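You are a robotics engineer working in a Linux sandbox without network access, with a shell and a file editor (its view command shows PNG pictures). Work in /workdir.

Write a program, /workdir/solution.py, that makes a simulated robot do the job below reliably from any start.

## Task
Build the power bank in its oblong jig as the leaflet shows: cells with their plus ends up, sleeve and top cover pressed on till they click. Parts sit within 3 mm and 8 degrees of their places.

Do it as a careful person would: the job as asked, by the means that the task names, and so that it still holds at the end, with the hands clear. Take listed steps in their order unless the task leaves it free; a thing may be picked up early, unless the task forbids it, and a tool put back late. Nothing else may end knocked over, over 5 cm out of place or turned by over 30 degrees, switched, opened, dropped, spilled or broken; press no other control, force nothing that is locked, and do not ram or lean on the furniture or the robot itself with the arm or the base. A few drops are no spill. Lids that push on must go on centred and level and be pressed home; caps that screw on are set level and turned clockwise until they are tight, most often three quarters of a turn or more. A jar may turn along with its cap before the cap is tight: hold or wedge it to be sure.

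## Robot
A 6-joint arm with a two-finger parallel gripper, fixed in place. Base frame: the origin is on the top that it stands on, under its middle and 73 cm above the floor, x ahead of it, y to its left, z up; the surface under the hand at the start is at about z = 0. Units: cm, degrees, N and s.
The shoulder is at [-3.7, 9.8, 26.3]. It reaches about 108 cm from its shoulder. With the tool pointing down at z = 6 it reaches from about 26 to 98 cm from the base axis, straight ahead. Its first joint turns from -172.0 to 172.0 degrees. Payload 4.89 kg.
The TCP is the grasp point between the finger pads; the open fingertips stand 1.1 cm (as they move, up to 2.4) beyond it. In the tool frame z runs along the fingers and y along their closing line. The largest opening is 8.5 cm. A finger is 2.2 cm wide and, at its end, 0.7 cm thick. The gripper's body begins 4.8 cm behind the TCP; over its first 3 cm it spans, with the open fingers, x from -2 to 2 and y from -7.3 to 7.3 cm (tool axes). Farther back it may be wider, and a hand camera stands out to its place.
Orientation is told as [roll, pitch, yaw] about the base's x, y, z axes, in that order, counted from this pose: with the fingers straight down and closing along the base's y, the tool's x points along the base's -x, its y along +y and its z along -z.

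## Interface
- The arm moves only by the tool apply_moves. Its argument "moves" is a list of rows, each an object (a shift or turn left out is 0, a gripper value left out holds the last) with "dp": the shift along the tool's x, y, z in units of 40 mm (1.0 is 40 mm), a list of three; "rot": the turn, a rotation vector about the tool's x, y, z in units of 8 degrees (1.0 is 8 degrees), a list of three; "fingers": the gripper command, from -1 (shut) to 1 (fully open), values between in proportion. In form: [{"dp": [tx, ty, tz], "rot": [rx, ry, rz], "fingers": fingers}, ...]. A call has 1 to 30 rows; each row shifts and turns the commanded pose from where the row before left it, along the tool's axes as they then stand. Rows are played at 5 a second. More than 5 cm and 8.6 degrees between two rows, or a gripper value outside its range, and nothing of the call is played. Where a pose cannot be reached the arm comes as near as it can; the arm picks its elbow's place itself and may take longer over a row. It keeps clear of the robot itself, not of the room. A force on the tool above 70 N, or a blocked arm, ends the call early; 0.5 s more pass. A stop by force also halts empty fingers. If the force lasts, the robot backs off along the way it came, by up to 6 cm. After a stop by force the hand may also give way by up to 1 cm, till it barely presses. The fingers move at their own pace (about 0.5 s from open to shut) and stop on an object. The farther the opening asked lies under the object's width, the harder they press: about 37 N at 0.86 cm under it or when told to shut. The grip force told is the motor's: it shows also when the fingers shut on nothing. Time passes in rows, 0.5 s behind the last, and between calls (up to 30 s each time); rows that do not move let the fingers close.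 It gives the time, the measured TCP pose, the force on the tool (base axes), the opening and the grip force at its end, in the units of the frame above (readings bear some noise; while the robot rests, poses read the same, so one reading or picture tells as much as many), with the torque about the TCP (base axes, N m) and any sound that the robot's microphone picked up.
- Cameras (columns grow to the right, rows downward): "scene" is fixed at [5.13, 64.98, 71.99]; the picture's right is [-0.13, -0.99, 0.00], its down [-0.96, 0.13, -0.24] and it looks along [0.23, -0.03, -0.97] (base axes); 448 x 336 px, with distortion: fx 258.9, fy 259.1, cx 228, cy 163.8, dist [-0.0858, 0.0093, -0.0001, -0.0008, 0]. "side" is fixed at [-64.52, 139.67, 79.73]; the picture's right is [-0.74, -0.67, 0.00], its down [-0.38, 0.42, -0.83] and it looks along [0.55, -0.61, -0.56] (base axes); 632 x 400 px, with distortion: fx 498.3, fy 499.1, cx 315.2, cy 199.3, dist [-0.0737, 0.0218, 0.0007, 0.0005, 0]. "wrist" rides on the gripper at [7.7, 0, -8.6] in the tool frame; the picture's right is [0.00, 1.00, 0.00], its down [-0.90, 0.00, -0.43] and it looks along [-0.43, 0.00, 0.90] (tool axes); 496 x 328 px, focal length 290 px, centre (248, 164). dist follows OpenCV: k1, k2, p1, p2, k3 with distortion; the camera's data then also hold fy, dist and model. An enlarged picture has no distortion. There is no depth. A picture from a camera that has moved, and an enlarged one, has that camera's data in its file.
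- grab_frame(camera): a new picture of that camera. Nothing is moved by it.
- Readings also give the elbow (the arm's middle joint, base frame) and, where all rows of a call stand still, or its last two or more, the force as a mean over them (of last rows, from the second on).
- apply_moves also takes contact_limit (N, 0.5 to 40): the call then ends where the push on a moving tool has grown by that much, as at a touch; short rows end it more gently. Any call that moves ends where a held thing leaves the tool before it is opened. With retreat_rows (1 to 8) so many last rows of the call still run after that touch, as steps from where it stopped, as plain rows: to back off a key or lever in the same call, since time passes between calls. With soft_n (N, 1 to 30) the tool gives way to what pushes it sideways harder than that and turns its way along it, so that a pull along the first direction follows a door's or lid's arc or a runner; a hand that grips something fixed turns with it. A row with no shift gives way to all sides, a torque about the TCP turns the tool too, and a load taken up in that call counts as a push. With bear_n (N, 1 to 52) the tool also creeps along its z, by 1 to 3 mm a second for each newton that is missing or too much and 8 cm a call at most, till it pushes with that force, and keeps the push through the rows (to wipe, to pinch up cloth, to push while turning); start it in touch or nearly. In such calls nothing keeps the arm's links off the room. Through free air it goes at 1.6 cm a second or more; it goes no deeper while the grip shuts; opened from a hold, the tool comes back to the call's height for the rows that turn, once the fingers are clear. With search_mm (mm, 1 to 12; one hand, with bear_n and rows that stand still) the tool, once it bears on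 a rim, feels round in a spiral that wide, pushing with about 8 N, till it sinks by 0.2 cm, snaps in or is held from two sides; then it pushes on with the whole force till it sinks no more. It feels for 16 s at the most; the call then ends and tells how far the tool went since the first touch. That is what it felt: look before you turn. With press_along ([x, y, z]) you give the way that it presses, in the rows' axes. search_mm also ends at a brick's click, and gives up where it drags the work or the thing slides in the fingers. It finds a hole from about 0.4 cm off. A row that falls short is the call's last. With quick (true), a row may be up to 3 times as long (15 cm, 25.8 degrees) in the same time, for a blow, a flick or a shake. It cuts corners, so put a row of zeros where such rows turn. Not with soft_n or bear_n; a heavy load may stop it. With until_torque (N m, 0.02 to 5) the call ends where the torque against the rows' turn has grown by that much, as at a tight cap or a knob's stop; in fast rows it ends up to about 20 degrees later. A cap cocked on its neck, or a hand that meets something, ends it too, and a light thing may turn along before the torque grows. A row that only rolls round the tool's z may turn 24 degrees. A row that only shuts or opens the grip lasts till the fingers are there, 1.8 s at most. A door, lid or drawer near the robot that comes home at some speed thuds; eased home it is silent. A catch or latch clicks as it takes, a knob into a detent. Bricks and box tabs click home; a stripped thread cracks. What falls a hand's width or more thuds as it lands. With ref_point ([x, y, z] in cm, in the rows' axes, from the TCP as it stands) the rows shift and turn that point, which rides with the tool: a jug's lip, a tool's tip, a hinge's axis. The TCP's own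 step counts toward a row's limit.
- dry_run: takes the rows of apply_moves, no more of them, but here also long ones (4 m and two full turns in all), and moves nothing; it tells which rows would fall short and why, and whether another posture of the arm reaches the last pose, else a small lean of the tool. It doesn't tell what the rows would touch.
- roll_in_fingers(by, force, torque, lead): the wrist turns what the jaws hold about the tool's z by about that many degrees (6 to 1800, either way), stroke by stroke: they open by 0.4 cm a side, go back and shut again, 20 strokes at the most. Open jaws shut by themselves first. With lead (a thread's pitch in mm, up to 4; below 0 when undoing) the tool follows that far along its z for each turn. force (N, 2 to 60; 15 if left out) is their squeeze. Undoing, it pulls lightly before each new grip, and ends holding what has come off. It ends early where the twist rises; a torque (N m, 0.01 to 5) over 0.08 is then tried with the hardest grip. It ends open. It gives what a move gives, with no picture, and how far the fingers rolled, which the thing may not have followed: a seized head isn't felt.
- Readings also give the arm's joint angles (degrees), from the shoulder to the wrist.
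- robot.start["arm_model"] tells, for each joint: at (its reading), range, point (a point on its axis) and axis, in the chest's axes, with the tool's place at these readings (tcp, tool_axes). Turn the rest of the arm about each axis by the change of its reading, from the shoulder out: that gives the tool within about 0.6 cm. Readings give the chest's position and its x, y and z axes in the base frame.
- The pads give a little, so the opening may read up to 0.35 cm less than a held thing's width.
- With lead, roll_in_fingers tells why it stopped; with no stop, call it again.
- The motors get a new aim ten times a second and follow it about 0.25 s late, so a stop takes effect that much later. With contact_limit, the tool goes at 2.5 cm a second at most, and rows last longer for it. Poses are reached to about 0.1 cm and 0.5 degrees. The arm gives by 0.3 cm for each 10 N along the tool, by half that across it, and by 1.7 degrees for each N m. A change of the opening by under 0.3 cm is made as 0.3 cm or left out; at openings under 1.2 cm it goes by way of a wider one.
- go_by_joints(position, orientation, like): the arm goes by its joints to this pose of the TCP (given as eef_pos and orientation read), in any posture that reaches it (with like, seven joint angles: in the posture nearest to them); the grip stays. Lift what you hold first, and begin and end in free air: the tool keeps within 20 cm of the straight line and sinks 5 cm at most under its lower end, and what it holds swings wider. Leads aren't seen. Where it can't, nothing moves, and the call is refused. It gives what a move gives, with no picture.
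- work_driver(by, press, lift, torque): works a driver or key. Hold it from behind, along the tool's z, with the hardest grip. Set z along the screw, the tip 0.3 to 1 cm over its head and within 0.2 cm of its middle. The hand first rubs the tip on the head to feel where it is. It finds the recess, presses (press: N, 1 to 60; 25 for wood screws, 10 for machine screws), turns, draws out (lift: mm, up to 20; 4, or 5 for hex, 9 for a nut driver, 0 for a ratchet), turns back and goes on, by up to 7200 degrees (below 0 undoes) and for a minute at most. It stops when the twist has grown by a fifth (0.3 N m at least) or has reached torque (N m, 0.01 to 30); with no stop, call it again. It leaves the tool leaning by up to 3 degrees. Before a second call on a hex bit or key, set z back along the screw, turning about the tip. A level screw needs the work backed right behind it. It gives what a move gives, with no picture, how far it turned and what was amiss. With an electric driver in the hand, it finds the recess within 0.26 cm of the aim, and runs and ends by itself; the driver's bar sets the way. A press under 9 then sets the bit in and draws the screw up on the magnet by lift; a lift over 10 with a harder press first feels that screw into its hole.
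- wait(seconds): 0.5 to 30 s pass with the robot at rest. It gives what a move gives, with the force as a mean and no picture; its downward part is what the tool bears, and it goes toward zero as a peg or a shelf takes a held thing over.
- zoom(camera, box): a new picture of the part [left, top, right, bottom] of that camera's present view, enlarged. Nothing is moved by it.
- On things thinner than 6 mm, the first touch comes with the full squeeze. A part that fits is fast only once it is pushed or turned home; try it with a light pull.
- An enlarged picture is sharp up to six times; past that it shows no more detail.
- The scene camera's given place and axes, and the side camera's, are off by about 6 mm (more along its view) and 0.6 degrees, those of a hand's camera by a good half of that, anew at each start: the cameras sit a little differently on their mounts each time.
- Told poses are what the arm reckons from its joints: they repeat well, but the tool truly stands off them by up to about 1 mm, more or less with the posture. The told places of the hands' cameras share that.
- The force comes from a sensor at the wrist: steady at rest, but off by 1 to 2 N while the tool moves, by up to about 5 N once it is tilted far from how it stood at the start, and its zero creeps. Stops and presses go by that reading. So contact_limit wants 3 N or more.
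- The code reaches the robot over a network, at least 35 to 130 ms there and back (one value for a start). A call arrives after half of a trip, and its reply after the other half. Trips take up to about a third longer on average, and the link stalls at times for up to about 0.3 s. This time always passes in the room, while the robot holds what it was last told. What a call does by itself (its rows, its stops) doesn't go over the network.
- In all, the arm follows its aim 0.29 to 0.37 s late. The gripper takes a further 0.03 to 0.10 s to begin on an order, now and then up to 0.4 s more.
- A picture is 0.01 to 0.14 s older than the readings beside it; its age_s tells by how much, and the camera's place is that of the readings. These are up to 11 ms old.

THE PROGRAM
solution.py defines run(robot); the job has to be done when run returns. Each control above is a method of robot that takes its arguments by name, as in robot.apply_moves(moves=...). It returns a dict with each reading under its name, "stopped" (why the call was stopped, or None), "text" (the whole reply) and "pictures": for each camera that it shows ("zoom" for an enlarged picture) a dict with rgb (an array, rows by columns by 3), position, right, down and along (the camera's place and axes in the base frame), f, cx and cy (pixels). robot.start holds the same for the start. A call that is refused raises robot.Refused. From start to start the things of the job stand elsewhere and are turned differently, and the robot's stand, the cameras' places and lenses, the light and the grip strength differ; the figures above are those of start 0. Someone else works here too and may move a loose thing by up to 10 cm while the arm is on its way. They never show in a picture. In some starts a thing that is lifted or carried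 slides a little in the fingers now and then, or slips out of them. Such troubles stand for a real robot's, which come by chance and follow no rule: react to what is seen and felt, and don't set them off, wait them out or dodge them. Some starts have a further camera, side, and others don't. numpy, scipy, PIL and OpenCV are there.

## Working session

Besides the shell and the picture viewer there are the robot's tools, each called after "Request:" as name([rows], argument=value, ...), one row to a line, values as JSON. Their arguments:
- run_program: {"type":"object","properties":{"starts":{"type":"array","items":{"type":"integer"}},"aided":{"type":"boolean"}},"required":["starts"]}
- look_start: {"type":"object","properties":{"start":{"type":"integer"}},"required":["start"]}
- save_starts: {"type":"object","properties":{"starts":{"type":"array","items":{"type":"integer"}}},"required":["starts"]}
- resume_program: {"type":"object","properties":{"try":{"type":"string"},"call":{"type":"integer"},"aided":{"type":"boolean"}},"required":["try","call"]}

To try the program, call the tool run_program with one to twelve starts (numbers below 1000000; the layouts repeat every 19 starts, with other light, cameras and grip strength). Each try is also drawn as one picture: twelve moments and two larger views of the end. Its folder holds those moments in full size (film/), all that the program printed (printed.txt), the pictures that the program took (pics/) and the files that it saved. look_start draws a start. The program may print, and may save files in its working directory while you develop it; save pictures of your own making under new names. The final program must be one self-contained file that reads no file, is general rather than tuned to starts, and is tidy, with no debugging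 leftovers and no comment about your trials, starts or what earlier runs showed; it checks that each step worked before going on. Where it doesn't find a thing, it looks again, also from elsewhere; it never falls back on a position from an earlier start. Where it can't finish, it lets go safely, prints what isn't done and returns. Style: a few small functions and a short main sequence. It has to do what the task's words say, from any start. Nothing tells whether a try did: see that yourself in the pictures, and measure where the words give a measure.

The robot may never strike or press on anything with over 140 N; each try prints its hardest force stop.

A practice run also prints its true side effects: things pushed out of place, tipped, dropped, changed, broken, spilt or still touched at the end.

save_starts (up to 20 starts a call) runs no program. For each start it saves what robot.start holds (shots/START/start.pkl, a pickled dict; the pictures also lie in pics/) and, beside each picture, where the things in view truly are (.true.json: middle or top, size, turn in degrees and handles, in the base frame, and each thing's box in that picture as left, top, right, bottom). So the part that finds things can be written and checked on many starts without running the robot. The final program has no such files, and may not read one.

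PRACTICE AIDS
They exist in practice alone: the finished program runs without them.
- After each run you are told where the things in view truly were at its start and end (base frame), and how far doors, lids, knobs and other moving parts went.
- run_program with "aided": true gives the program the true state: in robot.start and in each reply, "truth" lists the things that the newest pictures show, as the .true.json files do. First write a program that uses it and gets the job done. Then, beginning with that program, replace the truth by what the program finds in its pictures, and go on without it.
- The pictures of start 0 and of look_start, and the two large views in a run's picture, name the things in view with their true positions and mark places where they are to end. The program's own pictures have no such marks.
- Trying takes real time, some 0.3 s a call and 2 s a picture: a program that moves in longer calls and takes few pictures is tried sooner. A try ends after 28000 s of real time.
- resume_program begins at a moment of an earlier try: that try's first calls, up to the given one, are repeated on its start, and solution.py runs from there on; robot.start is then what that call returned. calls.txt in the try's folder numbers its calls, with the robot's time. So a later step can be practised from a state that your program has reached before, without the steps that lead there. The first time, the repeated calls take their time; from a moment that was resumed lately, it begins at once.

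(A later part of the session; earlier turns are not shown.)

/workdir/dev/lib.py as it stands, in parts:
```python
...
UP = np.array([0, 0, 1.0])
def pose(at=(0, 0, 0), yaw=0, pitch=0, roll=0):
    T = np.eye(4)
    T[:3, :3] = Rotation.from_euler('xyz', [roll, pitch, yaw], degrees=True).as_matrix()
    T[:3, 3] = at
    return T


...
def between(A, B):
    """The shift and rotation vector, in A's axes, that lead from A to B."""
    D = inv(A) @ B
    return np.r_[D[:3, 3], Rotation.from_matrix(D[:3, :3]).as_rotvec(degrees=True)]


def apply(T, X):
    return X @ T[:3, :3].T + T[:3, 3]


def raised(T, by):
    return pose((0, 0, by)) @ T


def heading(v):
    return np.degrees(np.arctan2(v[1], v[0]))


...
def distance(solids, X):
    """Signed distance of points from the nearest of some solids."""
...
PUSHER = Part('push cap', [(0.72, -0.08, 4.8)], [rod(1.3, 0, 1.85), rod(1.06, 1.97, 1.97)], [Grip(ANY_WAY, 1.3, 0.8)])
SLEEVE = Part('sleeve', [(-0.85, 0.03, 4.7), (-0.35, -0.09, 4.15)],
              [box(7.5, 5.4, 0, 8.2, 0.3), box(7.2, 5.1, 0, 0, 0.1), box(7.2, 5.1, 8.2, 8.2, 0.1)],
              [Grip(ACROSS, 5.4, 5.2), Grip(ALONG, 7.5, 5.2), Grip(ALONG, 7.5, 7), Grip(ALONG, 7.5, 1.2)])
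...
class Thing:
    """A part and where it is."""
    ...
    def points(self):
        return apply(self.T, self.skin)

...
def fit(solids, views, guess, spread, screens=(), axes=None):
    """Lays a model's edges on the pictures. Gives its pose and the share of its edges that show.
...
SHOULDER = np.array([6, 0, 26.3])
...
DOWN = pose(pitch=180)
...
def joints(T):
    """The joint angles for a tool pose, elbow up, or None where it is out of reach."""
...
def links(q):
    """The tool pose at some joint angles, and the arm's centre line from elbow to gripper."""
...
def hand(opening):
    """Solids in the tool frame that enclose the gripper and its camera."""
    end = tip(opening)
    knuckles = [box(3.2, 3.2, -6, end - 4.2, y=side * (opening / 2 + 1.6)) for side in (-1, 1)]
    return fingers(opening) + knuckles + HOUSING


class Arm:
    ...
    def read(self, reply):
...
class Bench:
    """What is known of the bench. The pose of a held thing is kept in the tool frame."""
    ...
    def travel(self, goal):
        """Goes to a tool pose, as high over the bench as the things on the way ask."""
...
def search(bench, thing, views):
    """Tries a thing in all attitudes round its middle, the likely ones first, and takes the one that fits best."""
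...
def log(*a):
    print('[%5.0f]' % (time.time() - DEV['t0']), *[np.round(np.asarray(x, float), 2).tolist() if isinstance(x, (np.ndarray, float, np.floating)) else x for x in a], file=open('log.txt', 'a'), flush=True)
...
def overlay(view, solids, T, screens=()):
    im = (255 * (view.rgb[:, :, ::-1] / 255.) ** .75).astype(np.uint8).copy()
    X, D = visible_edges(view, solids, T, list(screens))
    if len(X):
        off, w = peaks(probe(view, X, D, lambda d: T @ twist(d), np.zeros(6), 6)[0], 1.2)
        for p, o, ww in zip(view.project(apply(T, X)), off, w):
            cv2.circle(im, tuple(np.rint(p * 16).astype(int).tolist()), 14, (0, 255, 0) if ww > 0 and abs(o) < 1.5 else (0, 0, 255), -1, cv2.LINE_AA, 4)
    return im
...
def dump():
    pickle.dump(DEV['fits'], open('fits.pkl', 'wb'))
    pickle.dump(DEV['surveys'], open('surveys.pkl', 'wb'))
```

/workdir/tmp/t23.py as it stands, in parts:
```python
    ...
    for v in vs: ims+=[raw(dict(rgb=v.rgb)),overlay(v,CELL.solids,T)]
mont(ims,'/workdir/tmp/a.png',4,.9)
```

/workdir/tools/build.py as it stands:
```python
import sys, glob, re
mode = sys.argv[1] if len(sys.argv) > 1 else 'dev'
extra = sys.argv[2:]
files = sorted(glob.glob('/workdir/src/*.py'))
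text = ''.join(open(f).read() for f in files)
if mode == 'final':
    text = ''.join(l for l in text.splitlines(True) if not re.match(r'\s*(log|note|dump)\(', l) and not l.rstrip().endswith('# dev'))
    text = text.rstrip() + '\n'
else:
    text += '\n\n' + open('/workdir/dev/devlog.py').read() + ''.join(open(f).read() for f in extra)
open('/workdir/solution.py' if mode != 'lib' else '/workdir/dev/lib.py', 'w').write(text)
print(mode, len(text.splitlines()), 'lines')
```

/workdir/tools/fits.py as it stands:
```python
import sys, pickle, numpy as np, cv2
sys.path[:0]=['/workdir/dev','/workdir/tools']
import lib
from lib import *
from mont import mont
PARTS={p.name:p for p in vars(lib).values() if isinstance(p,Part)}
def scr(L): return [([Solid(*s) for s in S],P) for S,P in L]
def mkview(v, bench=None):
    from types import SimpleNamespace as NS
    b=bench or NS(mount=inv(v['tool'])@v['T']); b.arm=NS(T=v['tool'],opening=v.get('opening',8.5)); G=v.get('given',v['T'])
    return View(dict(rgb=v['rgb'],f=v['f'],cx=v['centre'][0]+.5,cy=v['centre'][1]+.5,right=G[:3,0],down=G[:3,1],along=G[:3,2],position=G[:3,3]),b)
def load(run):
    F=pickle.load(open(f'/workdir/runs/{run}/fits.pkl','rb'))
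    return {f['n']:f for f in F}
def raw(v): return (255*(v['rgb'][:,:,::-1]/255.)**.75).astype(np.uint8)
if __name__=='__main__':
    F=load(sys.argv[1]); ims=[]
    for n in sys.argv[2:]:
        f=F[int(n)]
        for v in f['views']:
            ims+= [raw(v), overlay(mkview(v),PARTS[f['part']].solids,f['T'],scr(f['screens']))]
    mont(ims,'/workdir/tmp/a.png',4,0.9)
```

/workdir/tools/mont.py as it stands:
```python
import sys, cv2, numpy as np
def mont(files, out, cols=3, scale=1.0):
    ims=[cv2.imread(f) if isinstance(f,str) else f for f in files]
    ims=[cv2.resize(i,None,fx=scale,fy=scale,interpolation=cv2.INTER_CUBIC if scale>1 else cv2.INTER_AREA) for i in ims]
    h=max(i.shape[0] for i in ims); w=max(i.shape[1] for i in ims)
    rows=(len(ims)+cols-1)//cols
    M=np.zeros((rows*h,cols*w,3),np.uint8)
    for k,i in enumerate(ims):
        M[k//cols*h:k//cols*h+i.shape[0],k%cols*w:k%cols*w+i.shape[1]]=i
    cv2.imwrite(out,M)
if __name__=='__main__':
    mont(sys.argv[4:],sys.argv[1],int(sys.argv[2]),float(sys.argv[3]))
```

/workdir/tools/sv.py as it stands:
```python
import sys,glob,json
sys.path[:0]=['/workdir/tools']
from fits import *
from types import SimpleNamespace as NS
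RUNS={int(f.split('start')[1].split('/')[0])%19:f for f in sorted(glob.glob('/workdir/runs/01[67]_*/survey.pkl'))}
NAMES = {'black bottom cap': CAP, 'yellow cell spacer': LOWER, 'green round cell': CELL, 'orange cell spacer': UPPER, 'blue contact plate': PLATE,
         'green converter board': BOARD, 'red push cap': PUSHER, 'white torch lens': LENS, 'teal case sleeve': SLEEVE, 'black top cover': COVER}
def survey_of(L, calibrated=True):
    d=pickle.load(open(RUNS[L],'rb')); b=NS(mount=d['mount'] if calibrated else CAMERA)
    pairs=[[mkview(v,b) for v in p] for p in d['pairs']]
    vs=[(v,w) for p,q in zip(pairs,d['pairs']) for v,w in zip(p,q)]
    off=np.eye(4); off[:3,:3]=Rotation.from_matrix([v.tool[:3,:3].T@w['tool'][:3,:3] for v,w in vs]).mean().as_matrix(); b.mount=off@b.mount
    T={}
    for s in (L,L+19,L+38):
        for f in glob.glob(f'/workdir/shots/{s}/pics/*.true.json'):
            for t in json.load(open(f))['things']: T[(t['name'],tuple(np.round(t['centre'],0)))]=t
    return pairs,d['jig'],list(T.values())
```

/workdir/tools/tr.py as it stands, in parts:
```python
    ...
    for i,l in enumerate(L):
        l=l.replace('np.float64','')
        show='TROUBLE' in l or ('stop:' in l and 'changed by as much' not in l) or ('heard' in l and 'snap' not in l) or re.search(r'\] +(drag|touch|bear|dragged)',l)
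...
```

```bash
cd /workdir && sed "s/, 'truth'.*//" runs/022_start14/printed.txt | cut -c1-900 | head -9
```

```text
[-104.4   37.4  143.3  152.6   28.6   58.7]
{'stopped': None, 'text': 'every row is in reach', 'every row is in reach': ''
[-111.    30.1  143.1  135.8   32.2   47.8]
{'stopped': None, 'text': "would fall short: row 18, 19, 20, 21, 22, 23, 24, 25, 26, 27, 28 (row 18: the arm would meet the robot's body; short by 0.4 cm and 8.0 degrees; no clear posture reaches the last pose from here; it does with the tool turned by [6.0, 0.0, 14.0] degrees about the base axes)", 'would fall short': "row 18, 19, 20, 21, 22, 23, 24, 25, 26, 27, 28 (row 18: the arm would meet the robot's body; short by 0.4 cm and 8.0 degrees; no clear posture reaches the last pose from here; it does with the tool turned by [6.0, 0.0, 14.0] degrees about the base axes)"
[-108.7   30.9  143.7  142.1   32.2   53. ]
{'stopped': None, 'text': "would fall short: row 19, 20, 21, 22, 23, 24, 25, 26, 27, 28 (row 19: the arm would meet the robot's body; short by 0.5 cm and 11.0 degrees; another posture of the arm reaches the last pose)", 'would fall short': "row 19, 20, 21, 22, 23, 24, 25, 26, 27, 28 (row 19: the arm would meet the robot's body; short by 0.5 cm and 11.0 degrees; another posture of the arm reaches the last pose)"
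[-105.9   18.7  149.4  139.4   38.2   18.3]
{'stopped': None, 'text': "would fall short: row 26, 27, 28 (row 26: the arm would meet the robot's body; short by 0.5 cm and 0.0 degrees; another posture of the arm reaches the last pose)", 'would fall short': "row 26, 27, 28 (row 26: the arm would meet the robot's body; short by 0.5 cm and 0.0 degrees; another posture of the arm reaches the last pose)"
{'at': [-68.74, 8.87, 0.0, 102.82, 111.68, 90.0, -68.77], 'range': [[-170.0, 170.0], [-95.0, 112.0], [0.0, 0.0], [2.0, 164.0], [-66.0, 273.0], [-170.0, 170.0], [-175.0, 175.0]], 'point': [[6.0, 0.0, 0.0], [18.86, 5.0, 0.0], [18.86, 5.0, 0.0], [9.03, -5.85, 42.0], [22.24, -39.8, 27.51], [34.07, -35.19, 27.51], [37.7, -44.51, 17.5]], 'axis': [[0.0, 0.0, 1.0], [0.9319, 0.3626, 0.0], [0.0, 0.0, 0.0], [0.9319, 0.3626, 0.0], [-0.9319, -0.3626, 0.0], [-0.3626, 0.9319, 0.0002], [-0.0001, 0.0002, -1.0]], 'slides': [False, False, False, False, False, False, False], 'tcp': [37.7, -44.51, 3.3], 'tool_axes': [[-1.0, -0.0006, 0.0001], [-0.0006, 1.0, 0.0002], [-0.0001, 0.0002, -1.0]]}
```

```bash
cd /workdir && cat > dev/exp7.py <<'EOF'
import re
def dry(robot, arm, poses):
    steps = [between(A, B) for A, B in zip([arm.aim] + poses, poses)]
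    return robot.dry_run(moves=[{'dp': (d[:3] / 4).tolist(), 'rot': (d[3:] / 8).tolist()} for d in steps])
def run(robot):
    bench = Bench(robot); arm = bench.arm; rng = np.random.default_rng(int(abs(arm.q[0]))); out = []
    q0 = arm.q.copy()
    while len(out) < 900:
        b = q0[0] + rng.uniform(-60, 60); r = rng.uniform(28, 65)
        T = pose(SHOULDER * [1, 1, 0] + [r * np.cos(np.radians(b)), r * np.sin(np.radians(b)), rng.uniform(2, 25)], rng.uniform(0, 360), rng.uniform(0, 68)) @ pose(yaw=rng.choice([0, 180, rng.uniform(0, 360)])) @ DOWN
        q = joints(T)
        if q is None: continue
        mid = np.r_[q[0], 10, 95, 105, 90, q[5]]
        qs = list(np.linspace(q0, mid, 9)[1:]) + list(np.linspace(mid, q, 23)[1:])
        try:
            text = dry(robot, arm, [links(x)[0] for x in qs])['text']
        except robot.Refused as e:
            continue
        m = re.search(r'\(row (\d+): ([^;]*)', text)
        out.append((q, qs[int(m.group(1)) - 1] if m else None, m.group(2) if m else None, int(m.group(1)) if m else None))
    pickle.dump(out, open('dry.pkl', 'wb'))
EOF
python3 tools/build.py dev dev/exp7.py
```

```text
dev 1335 lines
```

Request:
run_program(starts=[14,6,5])

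```text
start 14: the program ran to its end; ended at 66 s after 900 calls; force stops 0; side effects: none; picture: runs/023_start14/film.png
truly, at the start (base frame, cm): black bottom cap middle [34.4, -36.7, 0.9], turned 133.0 degrees; yellow cell spacer middle [23.6, -25.9, 1.1], turned -8.0 degrees; green round cell middle [59.7, -27.8, 3.3], turned 125.0 degrees; green round cell middle [48.8, -8.8, 3.3], turned 73.0 degrees; green round cell middle [38.3, -30.5, 3.3], turned 146.0 degrees; green round cell middle [33.7, -24.6, 3.3], turned -19.0 degrees; green round cell middle [67.2, -47.5, 3.3], turned -52.0 degrees; green round cell middle [65.4, -30.1, 3.3], turned 164.0 degrees; orange cell spacer middle [54.3, -56.3, 1.4], turned -64.0 degrees; blue contact plate middle [63.8, -68.9, 1.2], turned -20.0 degrees; green converter board middle [43.6, -48.9, 1.1], turned -141.0 degrees; red push cap middle [48.5, -35.2, 1.0], turned 56.0 degrees; white torch lens middle [74.3, -69.7, 0.9], turned -111.0 degrees; teal case sleeve middle [82.0, -48.1, 2.7], turned 20.0 degrees; black top cover middle [72.9, -40.5, 0.6], turned 11.0 degrees; wooden cell block middle [46.7, -22.6, 0.8], turned -45.0 degrees
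truly, at the end (base frame, cm): black bottom cap middle [34.4, -36.7, 0.9], turned 133.0 degrees; yellow cell spacer middle [23.6, -25.9, 1.1], turned -8.0 degrees; green round cell middle [59.7, -27.8, 3.3], turned 125.0 degrees; green round cell middle [48.8, -8.8, 3.3], turned 73.0 degrees; green round cell middle [38.3, -30.5, 3.3], turned 146.0 degrees; green round cell middle [33.7, -24.6, 3.3], turned -19.0 degrees; green round cell middle [67.2, -47.5, 3.3], turned -52.0 degrees; green round cell middle [65.4, -30.1, 3.3], turned 164.0 degrees; orange cell spacer middle [54.3, -56.3, 1.4], turned -64.0 degrees; blue contact plate middle [63.8, -68.9, 1.2], turned -20.0 degrees; green converter board middle [43.6, -48.9, 1.1], turned -141.0 degrees; red push cap middle [48.5, -35.2, 1.0], turned 56.0 degrees; white torch lens middle [74.3, -69.7, 0.9], turned -111.0 degrees; teal case sleeve middle [82.0, -48.1, 2.7], turned 20.0 degrees; black top cover middle [72.9, -40.5, 0.6], turned 11.0 degrees; wooden cell block middle [46.7, -22.6, 0.8], turned -45.0 degrees

start 6: the program ran to its end; ended at 52 s after 900 calls; force stops 0; side effects: none; picture: runs/023_start6/film.png
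truly, at the start (base frame, cm): black bottom cap middle [5.8, 79.4, 0.9], turned 176.0 degrees; yellow cell spacer middle [13.9, 98.7, 1.1], turned 141.0 degrees; green round cell middle [-3.8, 84.9, 3.3], turned 144.0 degrees; green round cell middle [27.7, 72.1, 3.3], turned -54.0 degrees; green round cell middle [30.2, 87.3, 3.3], turned 120.0 degrees; green round cell middle [-5.3, 92.3, 3.3], turned 167.0 degrees; green round cell middle [25.8, 93.9, 3.3], turned 136.0 degrees; green round cell middle [26.8, 55.1, 3.3], turned 64.0 degrees; orange cell spacer middle [-6.9, 66.3, 1.4], turned -87.0 degrees; blue contact plate middle [13.8, 55.1, 1.2], turned -90.0 degrees; green converter board middle [14.9, 45.6, 1.1], turned 111.0 degrees; red push cap middle [1.3, 68.7, 1.0], turned 160.0 degrees; white torch lens middle [22.1, 73.0, 0.9], turned -82.0 degrees; teal case sleeve middle [27.2, 47.9, 2.7], turned -79.0 degrees; black top cover middle [2.3, 62.6, 0.6], turned 169.0 degrees; leaflet middle [45.9, 66.1, 13.3], turned -88.0 degrees
truly, at the end (base frame, cm): black bottom cap middle [5.8, 79.4, 0.9], turned 176.0 degrees; yellow cell spacer middle [13.9, 98.7, 1.1], turned 141.0 degrees; green round cell middle [-3.8, 84.9, 3.3], turned 144.0 degrees; green round cell middle [27.7, 72.1, 3.3], turned -54.0 degrees; green round cell middle [30.2, 87.3, 3.3], turned 120.0 degrees; green round cell middle [-5.3, 92.3, 3.3], turned 167.0 degrees; green round cell middle [25.8, 93.9, 3.3], turned 136.0 degrees; green round cell middle [26.8, 55.1, 3.3], turned 64.0 degrees; orange cell spacer middle [-6.9, 66.3, 1.4], turned -87.0 degrees; blue contact plate middle [13.8, 55.1, 1.2], turned -90.0 degrees; green converter board middle [14.9, 45.6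, 1.1], turned 111.0 degrees; red push cap middle [1.3, 68.7, 1.0], turned 160.0 degrees; white torch lens middle [22.1, 73.0, 0.9], turned -82.0 degrees; teal case sleeve middle [27.2, 47.9, 2.7], turned -79.0 degrees; black top cover middle [2.3, 62.6, 0.6], turned 169.0 degrees; leaflet middle [45.9, 66.1, 13.3], turned -88.0 degrees

start 5: the program ran to its end; ended at 113 s after 900 calls; force stops 0; side effects: none; picture: runs/023_start5/film.png
truly, at the start (base frame, cm): black bottom cap middle [78.3, -2.8, 0.9], turned -167.0 degrees; yellow cell spacer middle [35.0, 9.1, 1.1], turned 156.0 degrees; green round cell middle [60.4, 22.3, 3.3], turned -161.0 degrees; green round cell middle [60.2, 1.0, 3.3], turned -113.0 degrees; green round cell middle [48.1, 7.5, 3.3], turned -108.0 degrees; green round cell middle [49.0, 29.4, 3.3], turned 92.0 degrees; green round cell middle [41.1, -4.2, 3.3], turned 47.0 degrees; green round cell middle [52.7, -4.6, 3.3], turned 18.0 degrees; orange cell spacer middle [81.6, 5.2, 1.4], turned -12.0 degrees; blue contact plate middle [91.3, -5.5, 1.2], turned 14.0 degrees; green converter board middle [63.3, 7.2, 1.6], turned 157.0 degrees; red push cap middle [99.3, 20.2, 1.0], turned -44.0 degrees; white torch lens middle [98.9, 9.0, 0.9], turned 53.0 degrees; teal case sleeve middle [83.3, 23.6, 2.7], turned -24.0 degrees; black top cover middle [67.9, -2.6, 0.6], turned -61.0 degrees
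truly, at the end (base frame, cm): black bottom cap middle [78.3, -2.8, 0.9], turned -167.0 degrees; yellow cell spacer middle [35.0, 9.1, 1.1], turned 156.0 degrees; green round cell middle [60.4, 22.3, 3.3], turned -161.0 degrees; green round cell middle [60.2, 1.0, 3.3], turned -113.0 degrees; green round cell middle [48.1, 7.5, 3.3], turned -108.0 degrees; green round cell middle [49.0, 29.4, 3.3], turned 92.0 degrees; green round cell middle [41.1, -4.2, 3.3], turned 47.0 degrees; green round cell middle [52.7, -4.6, 3.3], turned 18.0 degrees; orange cell spacer middle [81.6, 5.2, 1.4], turned -12.0 degrees; blue contact plate middle [91.3, -5.5, 1.2], turned 14.0 degrees; green converter board middle [63.3, 7.2, 1.6], turned 157.0 degrees; red push cap middle [99.3, 20.2, 1.0], turned -44.0 degrees; white torch lens middle [98.9, 9.0, 0.9], turned 53.0 degrees; teal case sleeve middle [83.3, 23.6, 2.7], turned -24.0 degrees; black top cover middle [67.9, -2.6, 0.6], turned -61.0 degrees
```

```bash
cd /workdir && cat > tmp/t31.py <<'EOF'
import sys; sys.path[:0]=['/workdir/tools']
from sv import *
from collections import Counter
D=[e for s in (14,6,5) for e in pickle.load(open(f'/workdir/runs/023_start{s}/dry.pkl','rb'))]
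print(Counter((e[2], e[3] and e[3]>8) for e in D))
ok=np.array([e[0] for e in D if e[1] is None])
bad=np.array([e[1] for e in D if e[1] is not None and e[3]>8])
def feats(q):
    T,l=links(q); return np.r_[q[:5],l[1],norm(l[1][:2]-SHOULDER[:2]),l[3],norm(l[3][:2]-SHOULDER[:2])]
np.set_printoptions(linewidth=200,suppress=True)
for e in sorted([e for e in D if e[1] is not None and e[3]>8],key=lambda e:e[1][0])[::4]: print(feats(e[1]).round(0).astype(int), e[2][10:34])
import matplotlib
EOF
python3 tmp/t31.py 2>&1 | head -90
```

```text
Counter({(None, None): 2309, ("the arm would meet the robot's body", False): 298, ("the arm would meet the robot's body", True): 93})
[-115   10   96  106   90  -13  -41   57   45   -5  -56   57   57] uld meet the robot's bod
[-114   12   99  112   90  -13  -41   53   45   -5  -56   53   57] uld meet the robot's bod
[-114    2  126  137  105   -7  -29   45   32    1  -44   46   44] uld meet the robot's bod
[-113   14   99  115   87  -12  -43   52   46   -4  -57   52   58] uld meet the robot's bod
[-113   -5  118  108   93   -7  -30   53   32    2  -44   53   44] uld meet the robot's bod
[-112    0  127  124  101   -6  -29   45   31    3  -43   45   43] uld meet the robot's bod
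[-112   15   97  111   92  -12  -44   53   47   -3  -58   53   59] uld meet the robot's bod
[-112   16  107  132   86  -10  -41   46   44   -1  -55   48   56] uld meet the robot's bod
[-111   16   95  109   85  -11  -45   53   48   -2  -59   53   60] uld meet the robot's bod
[-111   16  102  119   92  -10  -43   48   46   -1  -58   49   58] uld meet the robot's bod
[-110   -2  127  102   59   -5  -29   46   31    5  -42   42   42] uld meet the robot's bod
[-110   18   89   93   92  -11  -48   56   50   -2  -61   54   62] uld meet the robot's bod
[-109   19  116  152   95   -8  -39   39   42    2  -53   42   53] uld meet the robot's bod
[-109   20  112  125   60   -8  -41   41   44    1  -55   39   55] uld meet the robot's bod
[-109   19   92   98   88  -10  -48   52   51   -1  -62   50   62] uld meet the robot's bod
[-108    4  136  142   95   -3  -27   39   28    7  -40   39   40] uld meet the robot's bod
[-107   -6  130  124   90   -2  -27   46   28    7  -40   46   40] uld meet the robot's bod
[-97  58 136 249 132   3 -26  11  26  15 -34  19  35] uld meet the robot's bod
[-82  61 135 246  77  10 -26   9  27  24 -31  17  36] uld meet the robot's bod
[-65  50 140 204 138  17 -23  15  26  33 -26  17  38] uld meet the robot's bod
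[-56  34 108 111 150  33 -40  31  48  49 -39  26  58] uld meet the robot's bod
[-38  31 134 185 151  31 -20  25  32  47 -15  28  43] uld meet the robot's bod
[ 27  30 133 189 151  35  15  26  33  37  31  30  44] uld meet the robot's bod
[116  18 155 189 153  -2  16  28  18 -18  19  31  31] uld meet the robot's bod
Traceback (most recent call last):
  File "/workdir/tmp/t31.py", line 12, in <module>
    import matplotlib
ModuleNotFoundError: No module named 'matplotlib'
```

```bash
cd /workdir && cat > tmp/t31.py <<'EOF'
import sys; sys.path[:0]=['/workdir/tools']
from sv import *
from collections import Counter
D=[e for s in (14,6,5) for e in pickle.load(open(f'/workdir/runs/023_start{s}/dry.pkl','rb'))]
np.set_printoptions(linewidth=200,suppress=True)
ok=np.array([e[0] for e in D if e[1] is None])
bad=np.array([e[1] for e in D if e[1] is not None])
early=np.array([e[1] for e in D if e[1] is not None and e[3]<=8])
print('early',np.percentile(early,[0,10,50,90,100],axis=0).round(0))
print('ok',np.percentile(ok,[0,1,10,50,90,99,100],axis=0).round(0))
im=np.full((700,1400,3),255,np.uint8)
for Q,c in ((ok,(0,160,0)),(bad,(0,0,255))):
    for q in Q:
        cv2.circle(im,(int(350+q[0]*2),int(560-q[1]*6)),2,c,-1)
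        if q[0]>-100: cv2.circle(im,(int(700+q[4]*4),int(600-q[3]*2)),2,c,-1)
for x in range(-160,161,20): cv2.putText(im,str(x),(340+2*x,690),0,.4,0)
for y in range(-10,90,10): cv2.putText(im,str(y),(0,560-6*y),0,.4,0)
for x in range(20,161,20): cv2.putText(im,str(x),(690+4*x,690),0,.4,0)
for y in range(0,280,20): cv2.putText(im,str(y),(720,600-2*y),0,.4,0)
cv2.imwrite('/workdir/tmp/a.png',im)
for e in sorted([e for e in D if e[1] is not None and e[1][0]>-100],key=lambda e:e[1][4]): print(e[1].round(0).astype(int), end=' ')
EOF
python3 tmp/t31.py 2>&1 | head -90
```

```text
early [[-126.    8.   95.  105.   90. -170.]
 [-123.    9.   95.  105.   90. -133.]
 [-119.   10.   97.  106.   90.   -9.]
 [-115.   10.   98.  108.   90.  102.]
 [-115.   10.  100.  108.   90.  171.]]
ok [[-114.  -14.   18.   28.   25. -173.]
 [-108.  -11.   52.   53.   33. -170.]
 [ -92.    3.   86.   80.   59. -144.]
 [ -31.   25.  120.  129.   93.   -5.]
 [  60.   45.  145.  186.  130.  138.]
 [  93.   61.  157.  241.  148.  171.]
 [ 110.   73.  160.  266.  154.  173.]]
[-68  59 133 242  40 148] [-42  64 146 259  48 103] [-60  52 138 227  71 116] [ -82   61  135  246   77 -126] [-74  50 141 238 100  96] [ 77  57 149 265 104   9] [ -95   24  159  188  108 -108] [-61  51 142 252 108  10] [ -49   58  144  246  120 -129] [-72  64 132 242 131 149] [-97  58 136 249 132  25] [-89  53 141 211 132   4] [-65  49 142 212 137 -20] [-65  50 140 204 138  71] [-20  26 121 152 147  59] [-38  31 120 170 148  66] [ 26  18 129 159 148  75] [ -96   30  122  168  148 -109] [-46  35 126 169 148  61] [ 72  42 127 168 149  71] [ -56   34  108  111  150 -134] [ 29  -1 142 125 150 -97] [  27   30  133  189  151 -120] [-38  31 134 185 151  67] [116  18 155 189 153  84] 
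```

View /workdir/tmp/a.png

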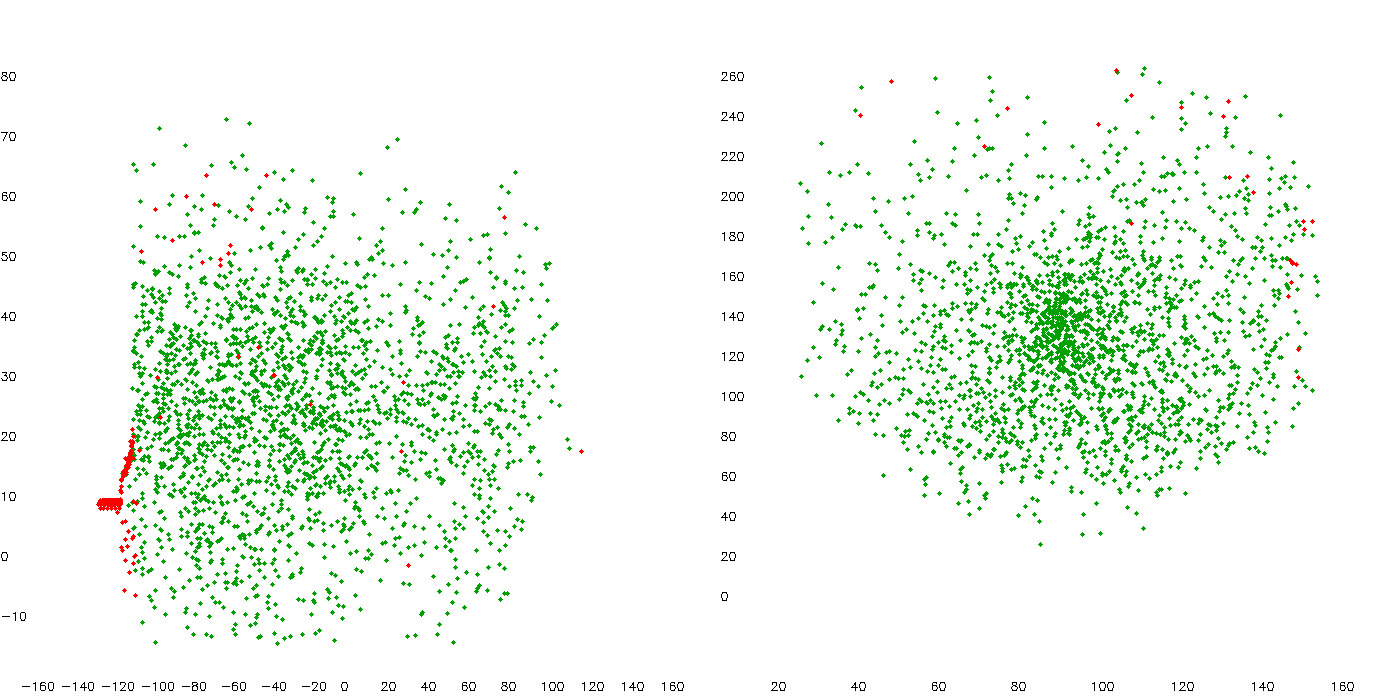

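```bash
cd /workdir && ls runs/021_start7/film; python3 - <<'EOF'
import cv2,glob,numpy as np
fs=[glob.glob(f'/workdir/runs/021_start7/fit{n:03d}*')[0] for n in (75,77,78,79,80,81,82,87,88)]
ims=[cv2.imread(f) for f in fs]; tiles=[]
for f,i in zip(fs,ims):
    for k in range(i.shape[1]//496):
        t=cv2.resize(i[:,k*496:(k+1)*496],(372,246)); cv2.putText(t,f.split('/')[-1][:14],(4,14),0,.5,(0,255,255)); tiles.append(t)
while len(tiles)%4: tiles.append(tiles[0]*0)
cv2.imwrite('/workdir/tmp/a.png',np.vstack([np.hstack(tiles[i:i+4]) for i in range(0,len(tiles),4)]))
EOF
```

```text
00_0s.png
01_57s.png
02_135s.png
03_217s.png
04_342s.png
05_545s.png
06_884s.png
07_1093s.png
08_1344s.png
09_1669s.png
10_2059s.png
11_2461s.png
```

View /workdir/tmp/a.png

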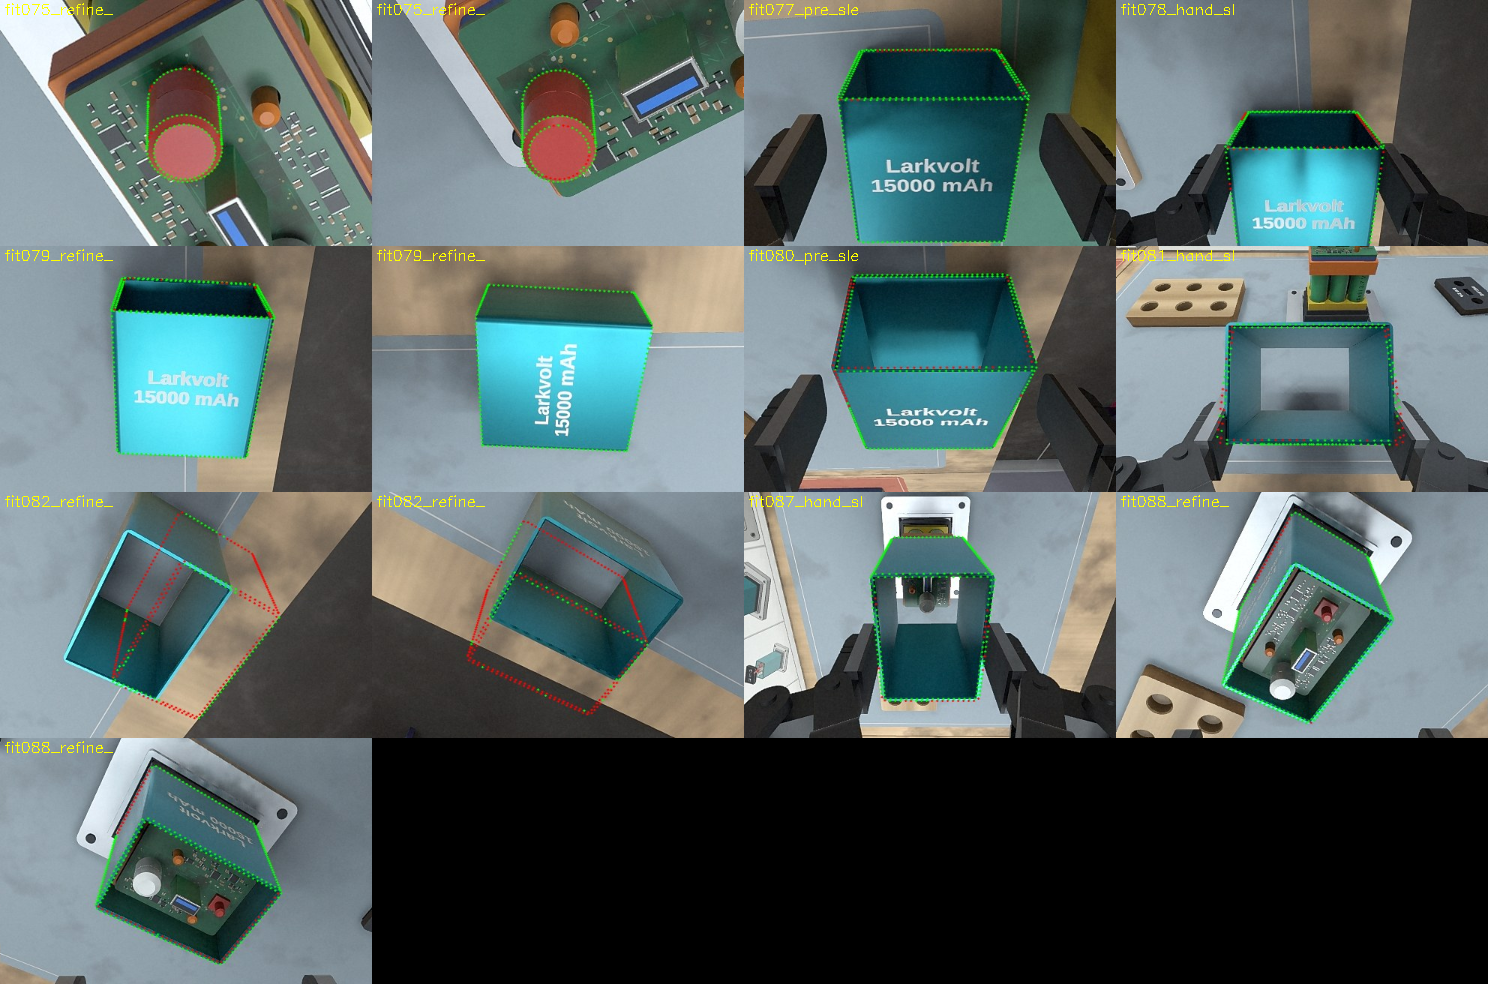

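```bash
cd /workdir && cat > tmp/t32.py <<'EOF'
import sys; sys.path[:0]=['/workdir/tools']
from sv import *
S=pickle.load(open('/workdir/runs/021_start7/surveys.pkl','rb'))[1]
b=Bench.__new__(Bench); b.stack=[Thing(PARTS[n],T) for n,T in S['stack']]; b.loose=[Thing(PARTS[n],T) for n,T in S['loose']]; b.furniture=S['fixtures']
pick=pose((28.07,38.41,3.59),176.33)@DOWN; sl=pose((21.07,38.84,2.7),86.26,0,90)
b.held=Thing(SLEEVE,inv(pick)@sl)
T0=raised(pick,2); out=[]
b.arm=NS(T=T0,q=joints(T0),opening=7.5,play=lambda way:out.extend(way) or True)
b.travel(raised(pose((-3.6,73.09,3.59),86.33)@DOWN,2.5))
push=[t for t in b.stack if t.part is PUSHER][0]
for T in out:
    print(np.round(T[:3,3],1),round(heading((T@DOWN)[:3,0])),[round(distance(SLEEVE.solids,apply(inv(T@pose(s*UP)@b.held.T),push.points())).min(),1) for s in (0,2)], round(distance(hand(7.5),apply(inv(T),push.points())).min(),1))
EOF
python3 tmp/t32.py | sed 's/np.float64//g'
```

```text
[28.2 38.6  8.3] 176 [(27.4), (27.4)] 26.3
[28.3 38.6 11.1] 176 [(27.4), (27.4)] 26.6
[28.1 38.4 14. ] 176 [(27.5), (27.5)] 27.4
[27.8 40.4 14.2] 172 [(25.0), (25.0)] 25.7
[27.4 42.5 14.4] 167 [(22.6), (22.6)] 24.1
[26.8 44.6 14.6] 163 [(20.1), (20.1)] 22.5
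[26.1 46.6 14.8] 158 [(17.7), (17.7)] 20.9
[25.2 48.7 14.9] 154 [(15.3), (15.3)] 19.3
[24.2 50.8 15. ] 149 [(12.9), (12.9)] 17.8
[23.1 52.8 15.1] 145 [(10.5), (10.5)] 15.9
[21.8 54.8 15.1] 140 [(8.2), (8.2)] 13.9
[20.4 56.8 15.2] 136 [(5.9), (5.9)] 11.9
[18.8 58.7 15.2] 131 [(3.7), (3.6)] 9.9
[17.2 60.5 15.1] 127 [(1.5), (1.4)] 7.8
[15.3 62.3 15.1] 122 [(0.4), (-0.7)] 5.7
[13.4 64.  15. ] 118 [(0.3), (-0.6)] 3.9
[11.3 65.6 15. ] 113 [(0.6), (0.3)] 2.6
[ 9.1 67.2 14.9] 109 [(1.8), (1.7)] 2.5
[ 6.7 68.6 14.7] 104 [(3.6), (3.5)] 3.6
[ 4.3 69.9 14.6] 100 [(5.8), (5.8)] 5.4
[ 1.8 71.1 14.4] 95 [(8.4), (8.4)] 7.8
[-0.9 72.2 14.2] 91 [(11.1), (11.1)] 9.8
[-3.6 73.1 14. ] 86 [(14.0), (14.0)] 12.2
[-3.6 73.2 11.4] 86 [(14.0), (14.0)] 11.2
[-3.6 73.2  8.7] 86 [(14.0), (14.0)] 10.7
[-3.6 73.1  6.1] 86 [(14.1), (14.4)] 10.4
[-3.6 73.1  6.1] 86 [(14.1), (14.4)] 10.4
```

```bash
cd /workdir && cat tools/fits.py | head -30; python3 - <<'EOF'
import glob,re
for d in sorted(glob.glob('/workdir/runs/0[12][0189]_*/log.txt')):
    L=open(d).read().replace('np.float64','').splitlines()
    for i,l in enumerate(L):
        m=re.search(r'in hand (\[.*?\])',l)
        if m:
            v=eval(m.group(1))
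            if max(map(abs,v[:3]))>.2 or max(map(abs,v[3:]))>2.5: print(d.split('/')[-2],L[i-1][8:32],v,l.split(']')[-1][:12])
EOF
```

```text
import sys, pickle, numpy as np, cv2
sys.path[:0]=['/workdir/dev','/workdir/tools']
import lib
from lib import *
from mont import mont
PARTS={p.name:p for p in vars(lib).values() if isinstance(p,Part)}
def scr(L): return [([Solid(*s) for s in S],P) for S,P in L]
def mkview(v, bench=None):
    from types import SimpleNamespace as NS
    b=bench or NS(mount=inv(v['tool'])@v['T']); b.arm=NS(T=v['tool'],opening=v.get('opening',8.5)); G=v.get('given',v['T'])
    return View(dict(rgb=v['rgb'],f=v['f'],cx=v['centre'][0]+.5,cy=v['centre'][1]+.5,right=G[:3,0],down=G[:3,1],along=G[:3,2],position=G[:3,3]),b)
def load(run):
    F=pickle.load(open(f'/workdir/runs/{run}/fits.pkl','rb'))
    return {f['n']:f for f in F}
def raw(v): return (255*(v['rgb'][:,:,::-1]/255.)**.75).astype(np.uint8)
if __name__=='__main__':
    F=load(sys.argv[1]); ims=[]
    for n in sys.argv[2:]:
        f=F[int(n)]
        for v in f['views']:
            ims+= [raw(v), overlay(mkview(v),PARTS[f['part']].solids,f['T'],scr(f['screens']))]
    mont(ims,'/workdir/tmp/a.png',4,0.9)
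018_start0 fit092 hand sleeve [14.5 [-0.03, 0.01, 0.26, 0.11, -0.18, 0.1]  5.4
019_start17 fit039 hand cell [78.03, [-0.16, 0.05, 0.21, 0.12, 0.15, -0.13]  1.8
019_start4 fit031 hand yellow space [-0.01, -0.05, 0.34, 0.07, 0.06, -0.06]  6.6
019_start4 fit100 hand sleeve [68.0 [-0.01, 0.03, 0.48, 0.06, -0.14, 0.15]  5.41
019_start9 fit091 hand top cover [- [-0.66, 0.02, -0.71, -0.06, -25.21, -0.36]  0.0
020_start10 fit118 hand sleeve [77.8 [-0.01, 0.03, 2.21, 0.89, 0.49, 0.09]  5.4
020_start12 fit105 hand contact plat [-0.37, -0.07, 0.3, -1.03, 8.53, 0.43]  4.08
021_start13 fit068 hand board [68.06 [-0.02, -0.02, 0.42, 0.17, -0.07, 0.03]  0.9 0.69
021_start14 fit080 hand cell [35.75, [-0.05, 0.03, 0.3, 0.01, 0.33, -0.06]  0.95 1.79
021_start6 fit070 hand board [14.5, [0.07, -0.05, 0.5, 0.13, -0.53, -0.27]  0.9 0.67
021_start7 fit078 hand sleeve [-3.1 [-0.1, -0.03, 2.0, 0.06, -5.1, 0.02]  0.83 7.52
021_start7 fit081 hand sleeve [-0.3 [0.21, 0.01, 1.21, -0.33, 20.24, 0.17]  0.83 7.52
021_start7 fit087 hand sleeve [14.5 [-0.02, 0.02, 2.22, 0.04, -0.05, -0.05]  0.9 5.4
```

```bash
cd /workdir && cat > tmp/t33.py <<'EOF'
import sys; sys.path[:0]=['/workdir/tools']
from sv import *
F=load('021_start7'); ims=[]
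for n in (78,81,87):
    f=F[n]; v=mkview(f['views'][0]); tool=v.tool; P=PARTS[f['part']]
    for z in (0,0.7,1.4,2.1,2.8):
      for sc in ((1,1,3,1,1,1),(3,1,4,1,3,1)):
        g=tool@pose(z*UP)@inv(tool)@f['guess']
        T,s=fit(P.solids,[v],g,np.multiply(sc,(0.1, 0.05, 0.1, 0.5, 1.5, 0.5)),axes=tool)
        print(n,z,round(s,2),between(tool,T@inv(inv(tool)@f['guess'])).round(2))
        if n==81 and sc[0]==3: ims.append(overlay(v,P.solids,T))
    if n==81: ims.append(overlay(v,P.solids,f['guess']))
mont(ims,'/workdir/tmp/a.png',3,1)
EOF
python3 tmp/t33.py
```

```text
78 0 0.83 [-0.1  -0.03  2.    0.05 -5.04  0.02]
78 0 0.83 [-0.11 -0.04  2.01 -0.03 -5.09 -0.06]
78 0.7 0.83 [-0.1  -0.03  2.    0.09 -5.05  0.03]
78 0.7 0.83 [-0.11 -0.03  2.01  0.07 -5.15 -0.04]
78 1.4 0.82 [-0.11 -0.03  2.01  0.11 -5.08 -0.01]
78 1.4 0.82 [-0.11 -0.03  2.01  0.1  -5.16  0.01]
78 2.1 0.82 [-0.11 -0.04  2.02  0.01 -5.03 -0.05]
78 2.1 0.79 [-0.22  0.04  2.23  0.11 -4.81 -0.21]
78 2.8 0.85 [-0.29  0.02  2.34 -0.02 -4.16  0.2 ]
78 2.8 0.75 [-0.22  0.03  2.2  -0.02 -4.76 -0.17]
81 0 0.35 [-0.04  0.02  0.29 -0.17  2.35  0.04]
81 0 0.66 [ 0.36  0.04  0.54 -0.25 12.    0.09]
81 0.7 0.56 [ 0.31  0.01  1.26  0.22 -1.06  0.23]
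81 0.7 0.67 [ 3.600e-01  1.000e-02  5.500e-01 -2.800e-01  1.202e+01  5.000e-02]
81 1.4 0.45 [ 0.19 -0.    1.81 -0.07  3.28 -0.16]
81 1.4 0.52 [ 0.41 -0.02  1.16  0.14 -0.8   0.22]
81 2.1 0.54 [ 0.21 -0.02  1.97  0.04  3.07 -0.21]
81 2.1 0.57 [ 0.22  0.    1.84  0.01  4.19 -0.07]
81 2.8 0.59 [ 0.18 -0.06  2.02  0.19  3.   -0.02]
81 2.8 0.55 [ 0.21 -0.02  1.97  0.02  3.08 -0.18]
87 0 0.41 [-0.01  0.02  0.01  0.07 -0.21  0.18]
87 0 0.9 [-0.02  0.02  2.23  0.04 -0.05 -0.05]
87 0.7 0.91 [-0.02  0.02  2.23  0.05 -0.06 -0.06]
87 0.7 0.91 [-0.02  0.02  2.23  0.05 -0.06 -0.06]
87 1.4 0.9 [-0.02  0.02  2.23  0.06 -0.06 -0.04]
87 1.4 0.91 [-0.02  0.02  2.23  0.06 -0.06 -0.04]
87 2.1 0.91 [-0.02  0.02  2.23  0.06 -0.06 -0.04]
87 2.1 0.91 [-0.02  0.02  2.23  0.06 -0.06 -0.04]
87 2.8 0.91 [-0.02  0.02  2.24  0.05 -0.06 -0.06]
87 2.8 0.91 [-0.02  0.02  2.23  0.05 -0.06 -0.05]
```

View /workdir/tmp/a.png

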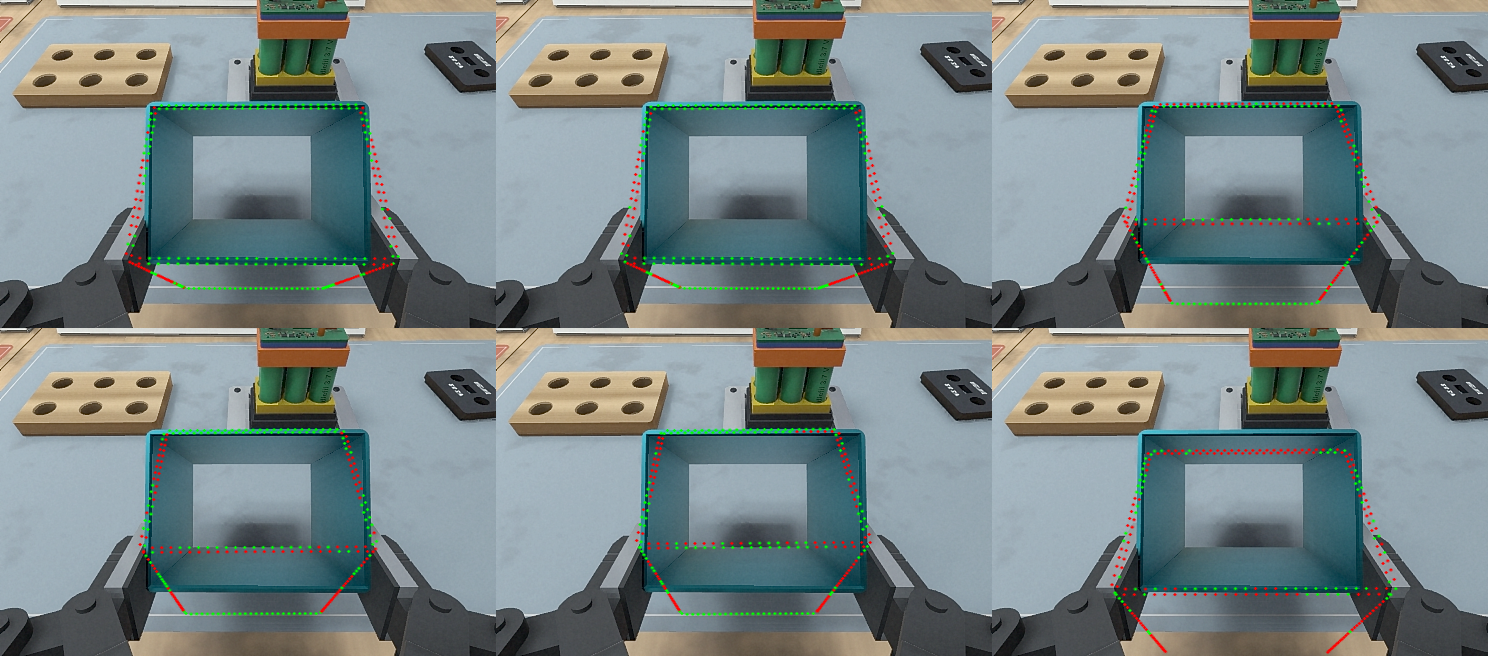

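```bash
cd /workdir && cat > tmp/t34.py <<'EOF'
import sys; sys.path[:0]=['/workdir/tools']
from sv import *
import time
for run in sys.argv[1:]:
  F=load(run); t0=time.time(); n_=0
  for n,f in F.items():
    if f['tag']!='hand': continue
    v=mkview(f['views'][0]); tool=v.tool; P=PARTS[f['part']]; G=inv(tool)@f['guess']; n_+=1
    fits=[fit(P.solids,[v],tool@G,(0.1, 0.05, 0.1, 0.5, 1.5, 0.5),axes=tool)]
    if fits[0][1]<0.85:
      for slide,turn in itertools.product((0,0.7,2),(0,-15,15,-30,30)):
        T,s=fit(P.solids,[v],tool@pose(slide*UP,pitch=turn)@G,(0.3,0.05,0.4,0.5,6,1),axes=tool)
        fits.append((T,s-0.05-abs(between(tool@G,T)[3:]).max()/400))
    k=np.argmax([s for _,s in fits]); T,s=fits[k]
    if k or norm(between(T,f['T'])[:3])>.15: print(run,n,P.name,'narrow',round(fits[0][1],2),'k',k,round(s,2),between(tool,T@inv(G)).round(2).tolist(),'was',round(f['support'],2),between(tool,f['T']@inv(G)).round(2).tolist(),flush=True)
  print(run,n_,round(time.time()-t0))
EOF
python3 tmp/t34.py 021_start7 021_start13 021_start5 020_start12 020_start8 > tmp/o1.txt & python3 tmp/t34.py 021_start6 021_start14 020_start10 020_start11 020_start7 > tmp/o2.txt; wait; cat tmp/o1.txt tmp/o2.txt
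```

```text
021_start7 70 lens narrow 0.68 k 2 0.7 [-0.0, -0.03, 0.06, -0.51, -0.53, -0.4] was 0.64 [0.02, -0.03, 0.02, -0.17, -0.37, -0.02]
021_start7 74 push cap narrow 0.62 k 6 0.69 [-0.75, 0.03, 0.53, -0.22, 9.06, 0.04] was 0.65 [-0.01, -0.0, -0.06, -0.2, 0.29, -0.01]
021_start7 78 sleeve narrow 0.46 k 6 0.77 [-0.11, -0.03, 2.01, 0.08, -5.15, -0.03] was 0.83 [-0.1, -0.03, 2.0, 0.06, -5.1, 0.03]
021_start7 81 sleeve narrow 0.37 k 15 0.78 [0.45, 0.0, 1.82, -0.3, 37.41, -0.09] was 0.83 [0.2, 0.01, 1.21, -0.33, 20.24, 0.15]
021_start7 87 sleeve narrow 0.38 k 6 0.86 [-0.02, 0.02, 2.23, 0.05, -0.06, -0.06] was 0.9 [-0.02, 0.02, 2.22, 0.04, -0.05, -0.05]
021_start7 18 15
021_start13 81 push cap narrow 0.74 k 6 0.79 [0.03, -0.0, -0.02, 0.06, -0.61, 0.08] was 0.75 [0.04, -0.0, -0.02, 0.04, -0.61, -0.01]
021_start13 16 5
021_start5 17 11
020_start12 105 contact plate narrow 0.46 k 7 0.9 [-0.37, -0.07, 0.3, -1.05, 8.52, 0.43] was 0.96 [-0.37, -0.07, 0.3, -1.04, 8.53, 0.41]
020_start12 119 lens narrow 0.85 k 6 0.87 [0.05, -0.05, 0.03, 0.04, -0.55, -0.15] was 0.85 [0.05, -0.05, 0.03, 0.02, -0.57, -0.04]
020_start12 18 6
020_start8 50 cell narrow 0.84 k 8 0.89 [-0.14, 0.05, 0.14, 0.12, 0.39, -0.27] was 0.84 [-0.07, 0.05, 0.07, 0.06, 0.11, -0.03]
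020_start8 70 lens narrow 0.7 k 6 0.74 [0.01, 0.03, -0.02, -0.27, -0.71, 0.17] was 0.68 [-0.02, 0.03, 0.0, -0.27, -0.55, 0.04]
020_start8 73 lens narrow 0.81 k 2 0.86 [0.06, -0.0, -0.09, 0.2, -0.72, 0.1] was 0.78 [0.03, -0.0, -0.06, 0.18, -0.57, -0.01]
020_start8 18 4
021_start6 74 lens narrow 0.8 k 1 0.83 [0.04, -0.02, 0.0, -0.26, -1.2, -0.05] was 0.9 [0.05, -0.01, -0.02, -0.15, -1.28, -0.03]
021_start6 78 push cap narrow 0.8 k 3 0.82 [-0.02, -0.02, -0.05, -0.38, 0.1, 0.22] was 0.8 [-0.02, -0.02, -0.05, -0.38, 0.08, 0.02]
021_start6 18 6
021_start14 10 4
020_start10 107 lens narrow 0.81 k 2 0.89 [0.06, 0.03, -0.05, 0.05, -0.86, -0.05] was 0.93 [0.05, 0.03, -0.04, 0.07, -0.84, -0.0]
020_start10 111 push cap narrow 0.8 k 6 0.86 [0.01, 0.0, -0.01, 0.36, -0.1, -0.02] was 0.8 [0.01, 0.0, -0.02, 0.37, -0.09, -0.0]
020_start10 118 sleeve narrow 0.42 k 11 0.86 [-0.01, 0.03, 2.22, 0.87, 0.53, 0.06] was 0.9 [-0.01, 0.03, 2.21, 0.89, 0.49, 0.09]
020_start10 18 8
020_start11 18 7
020_start7 22 5
```

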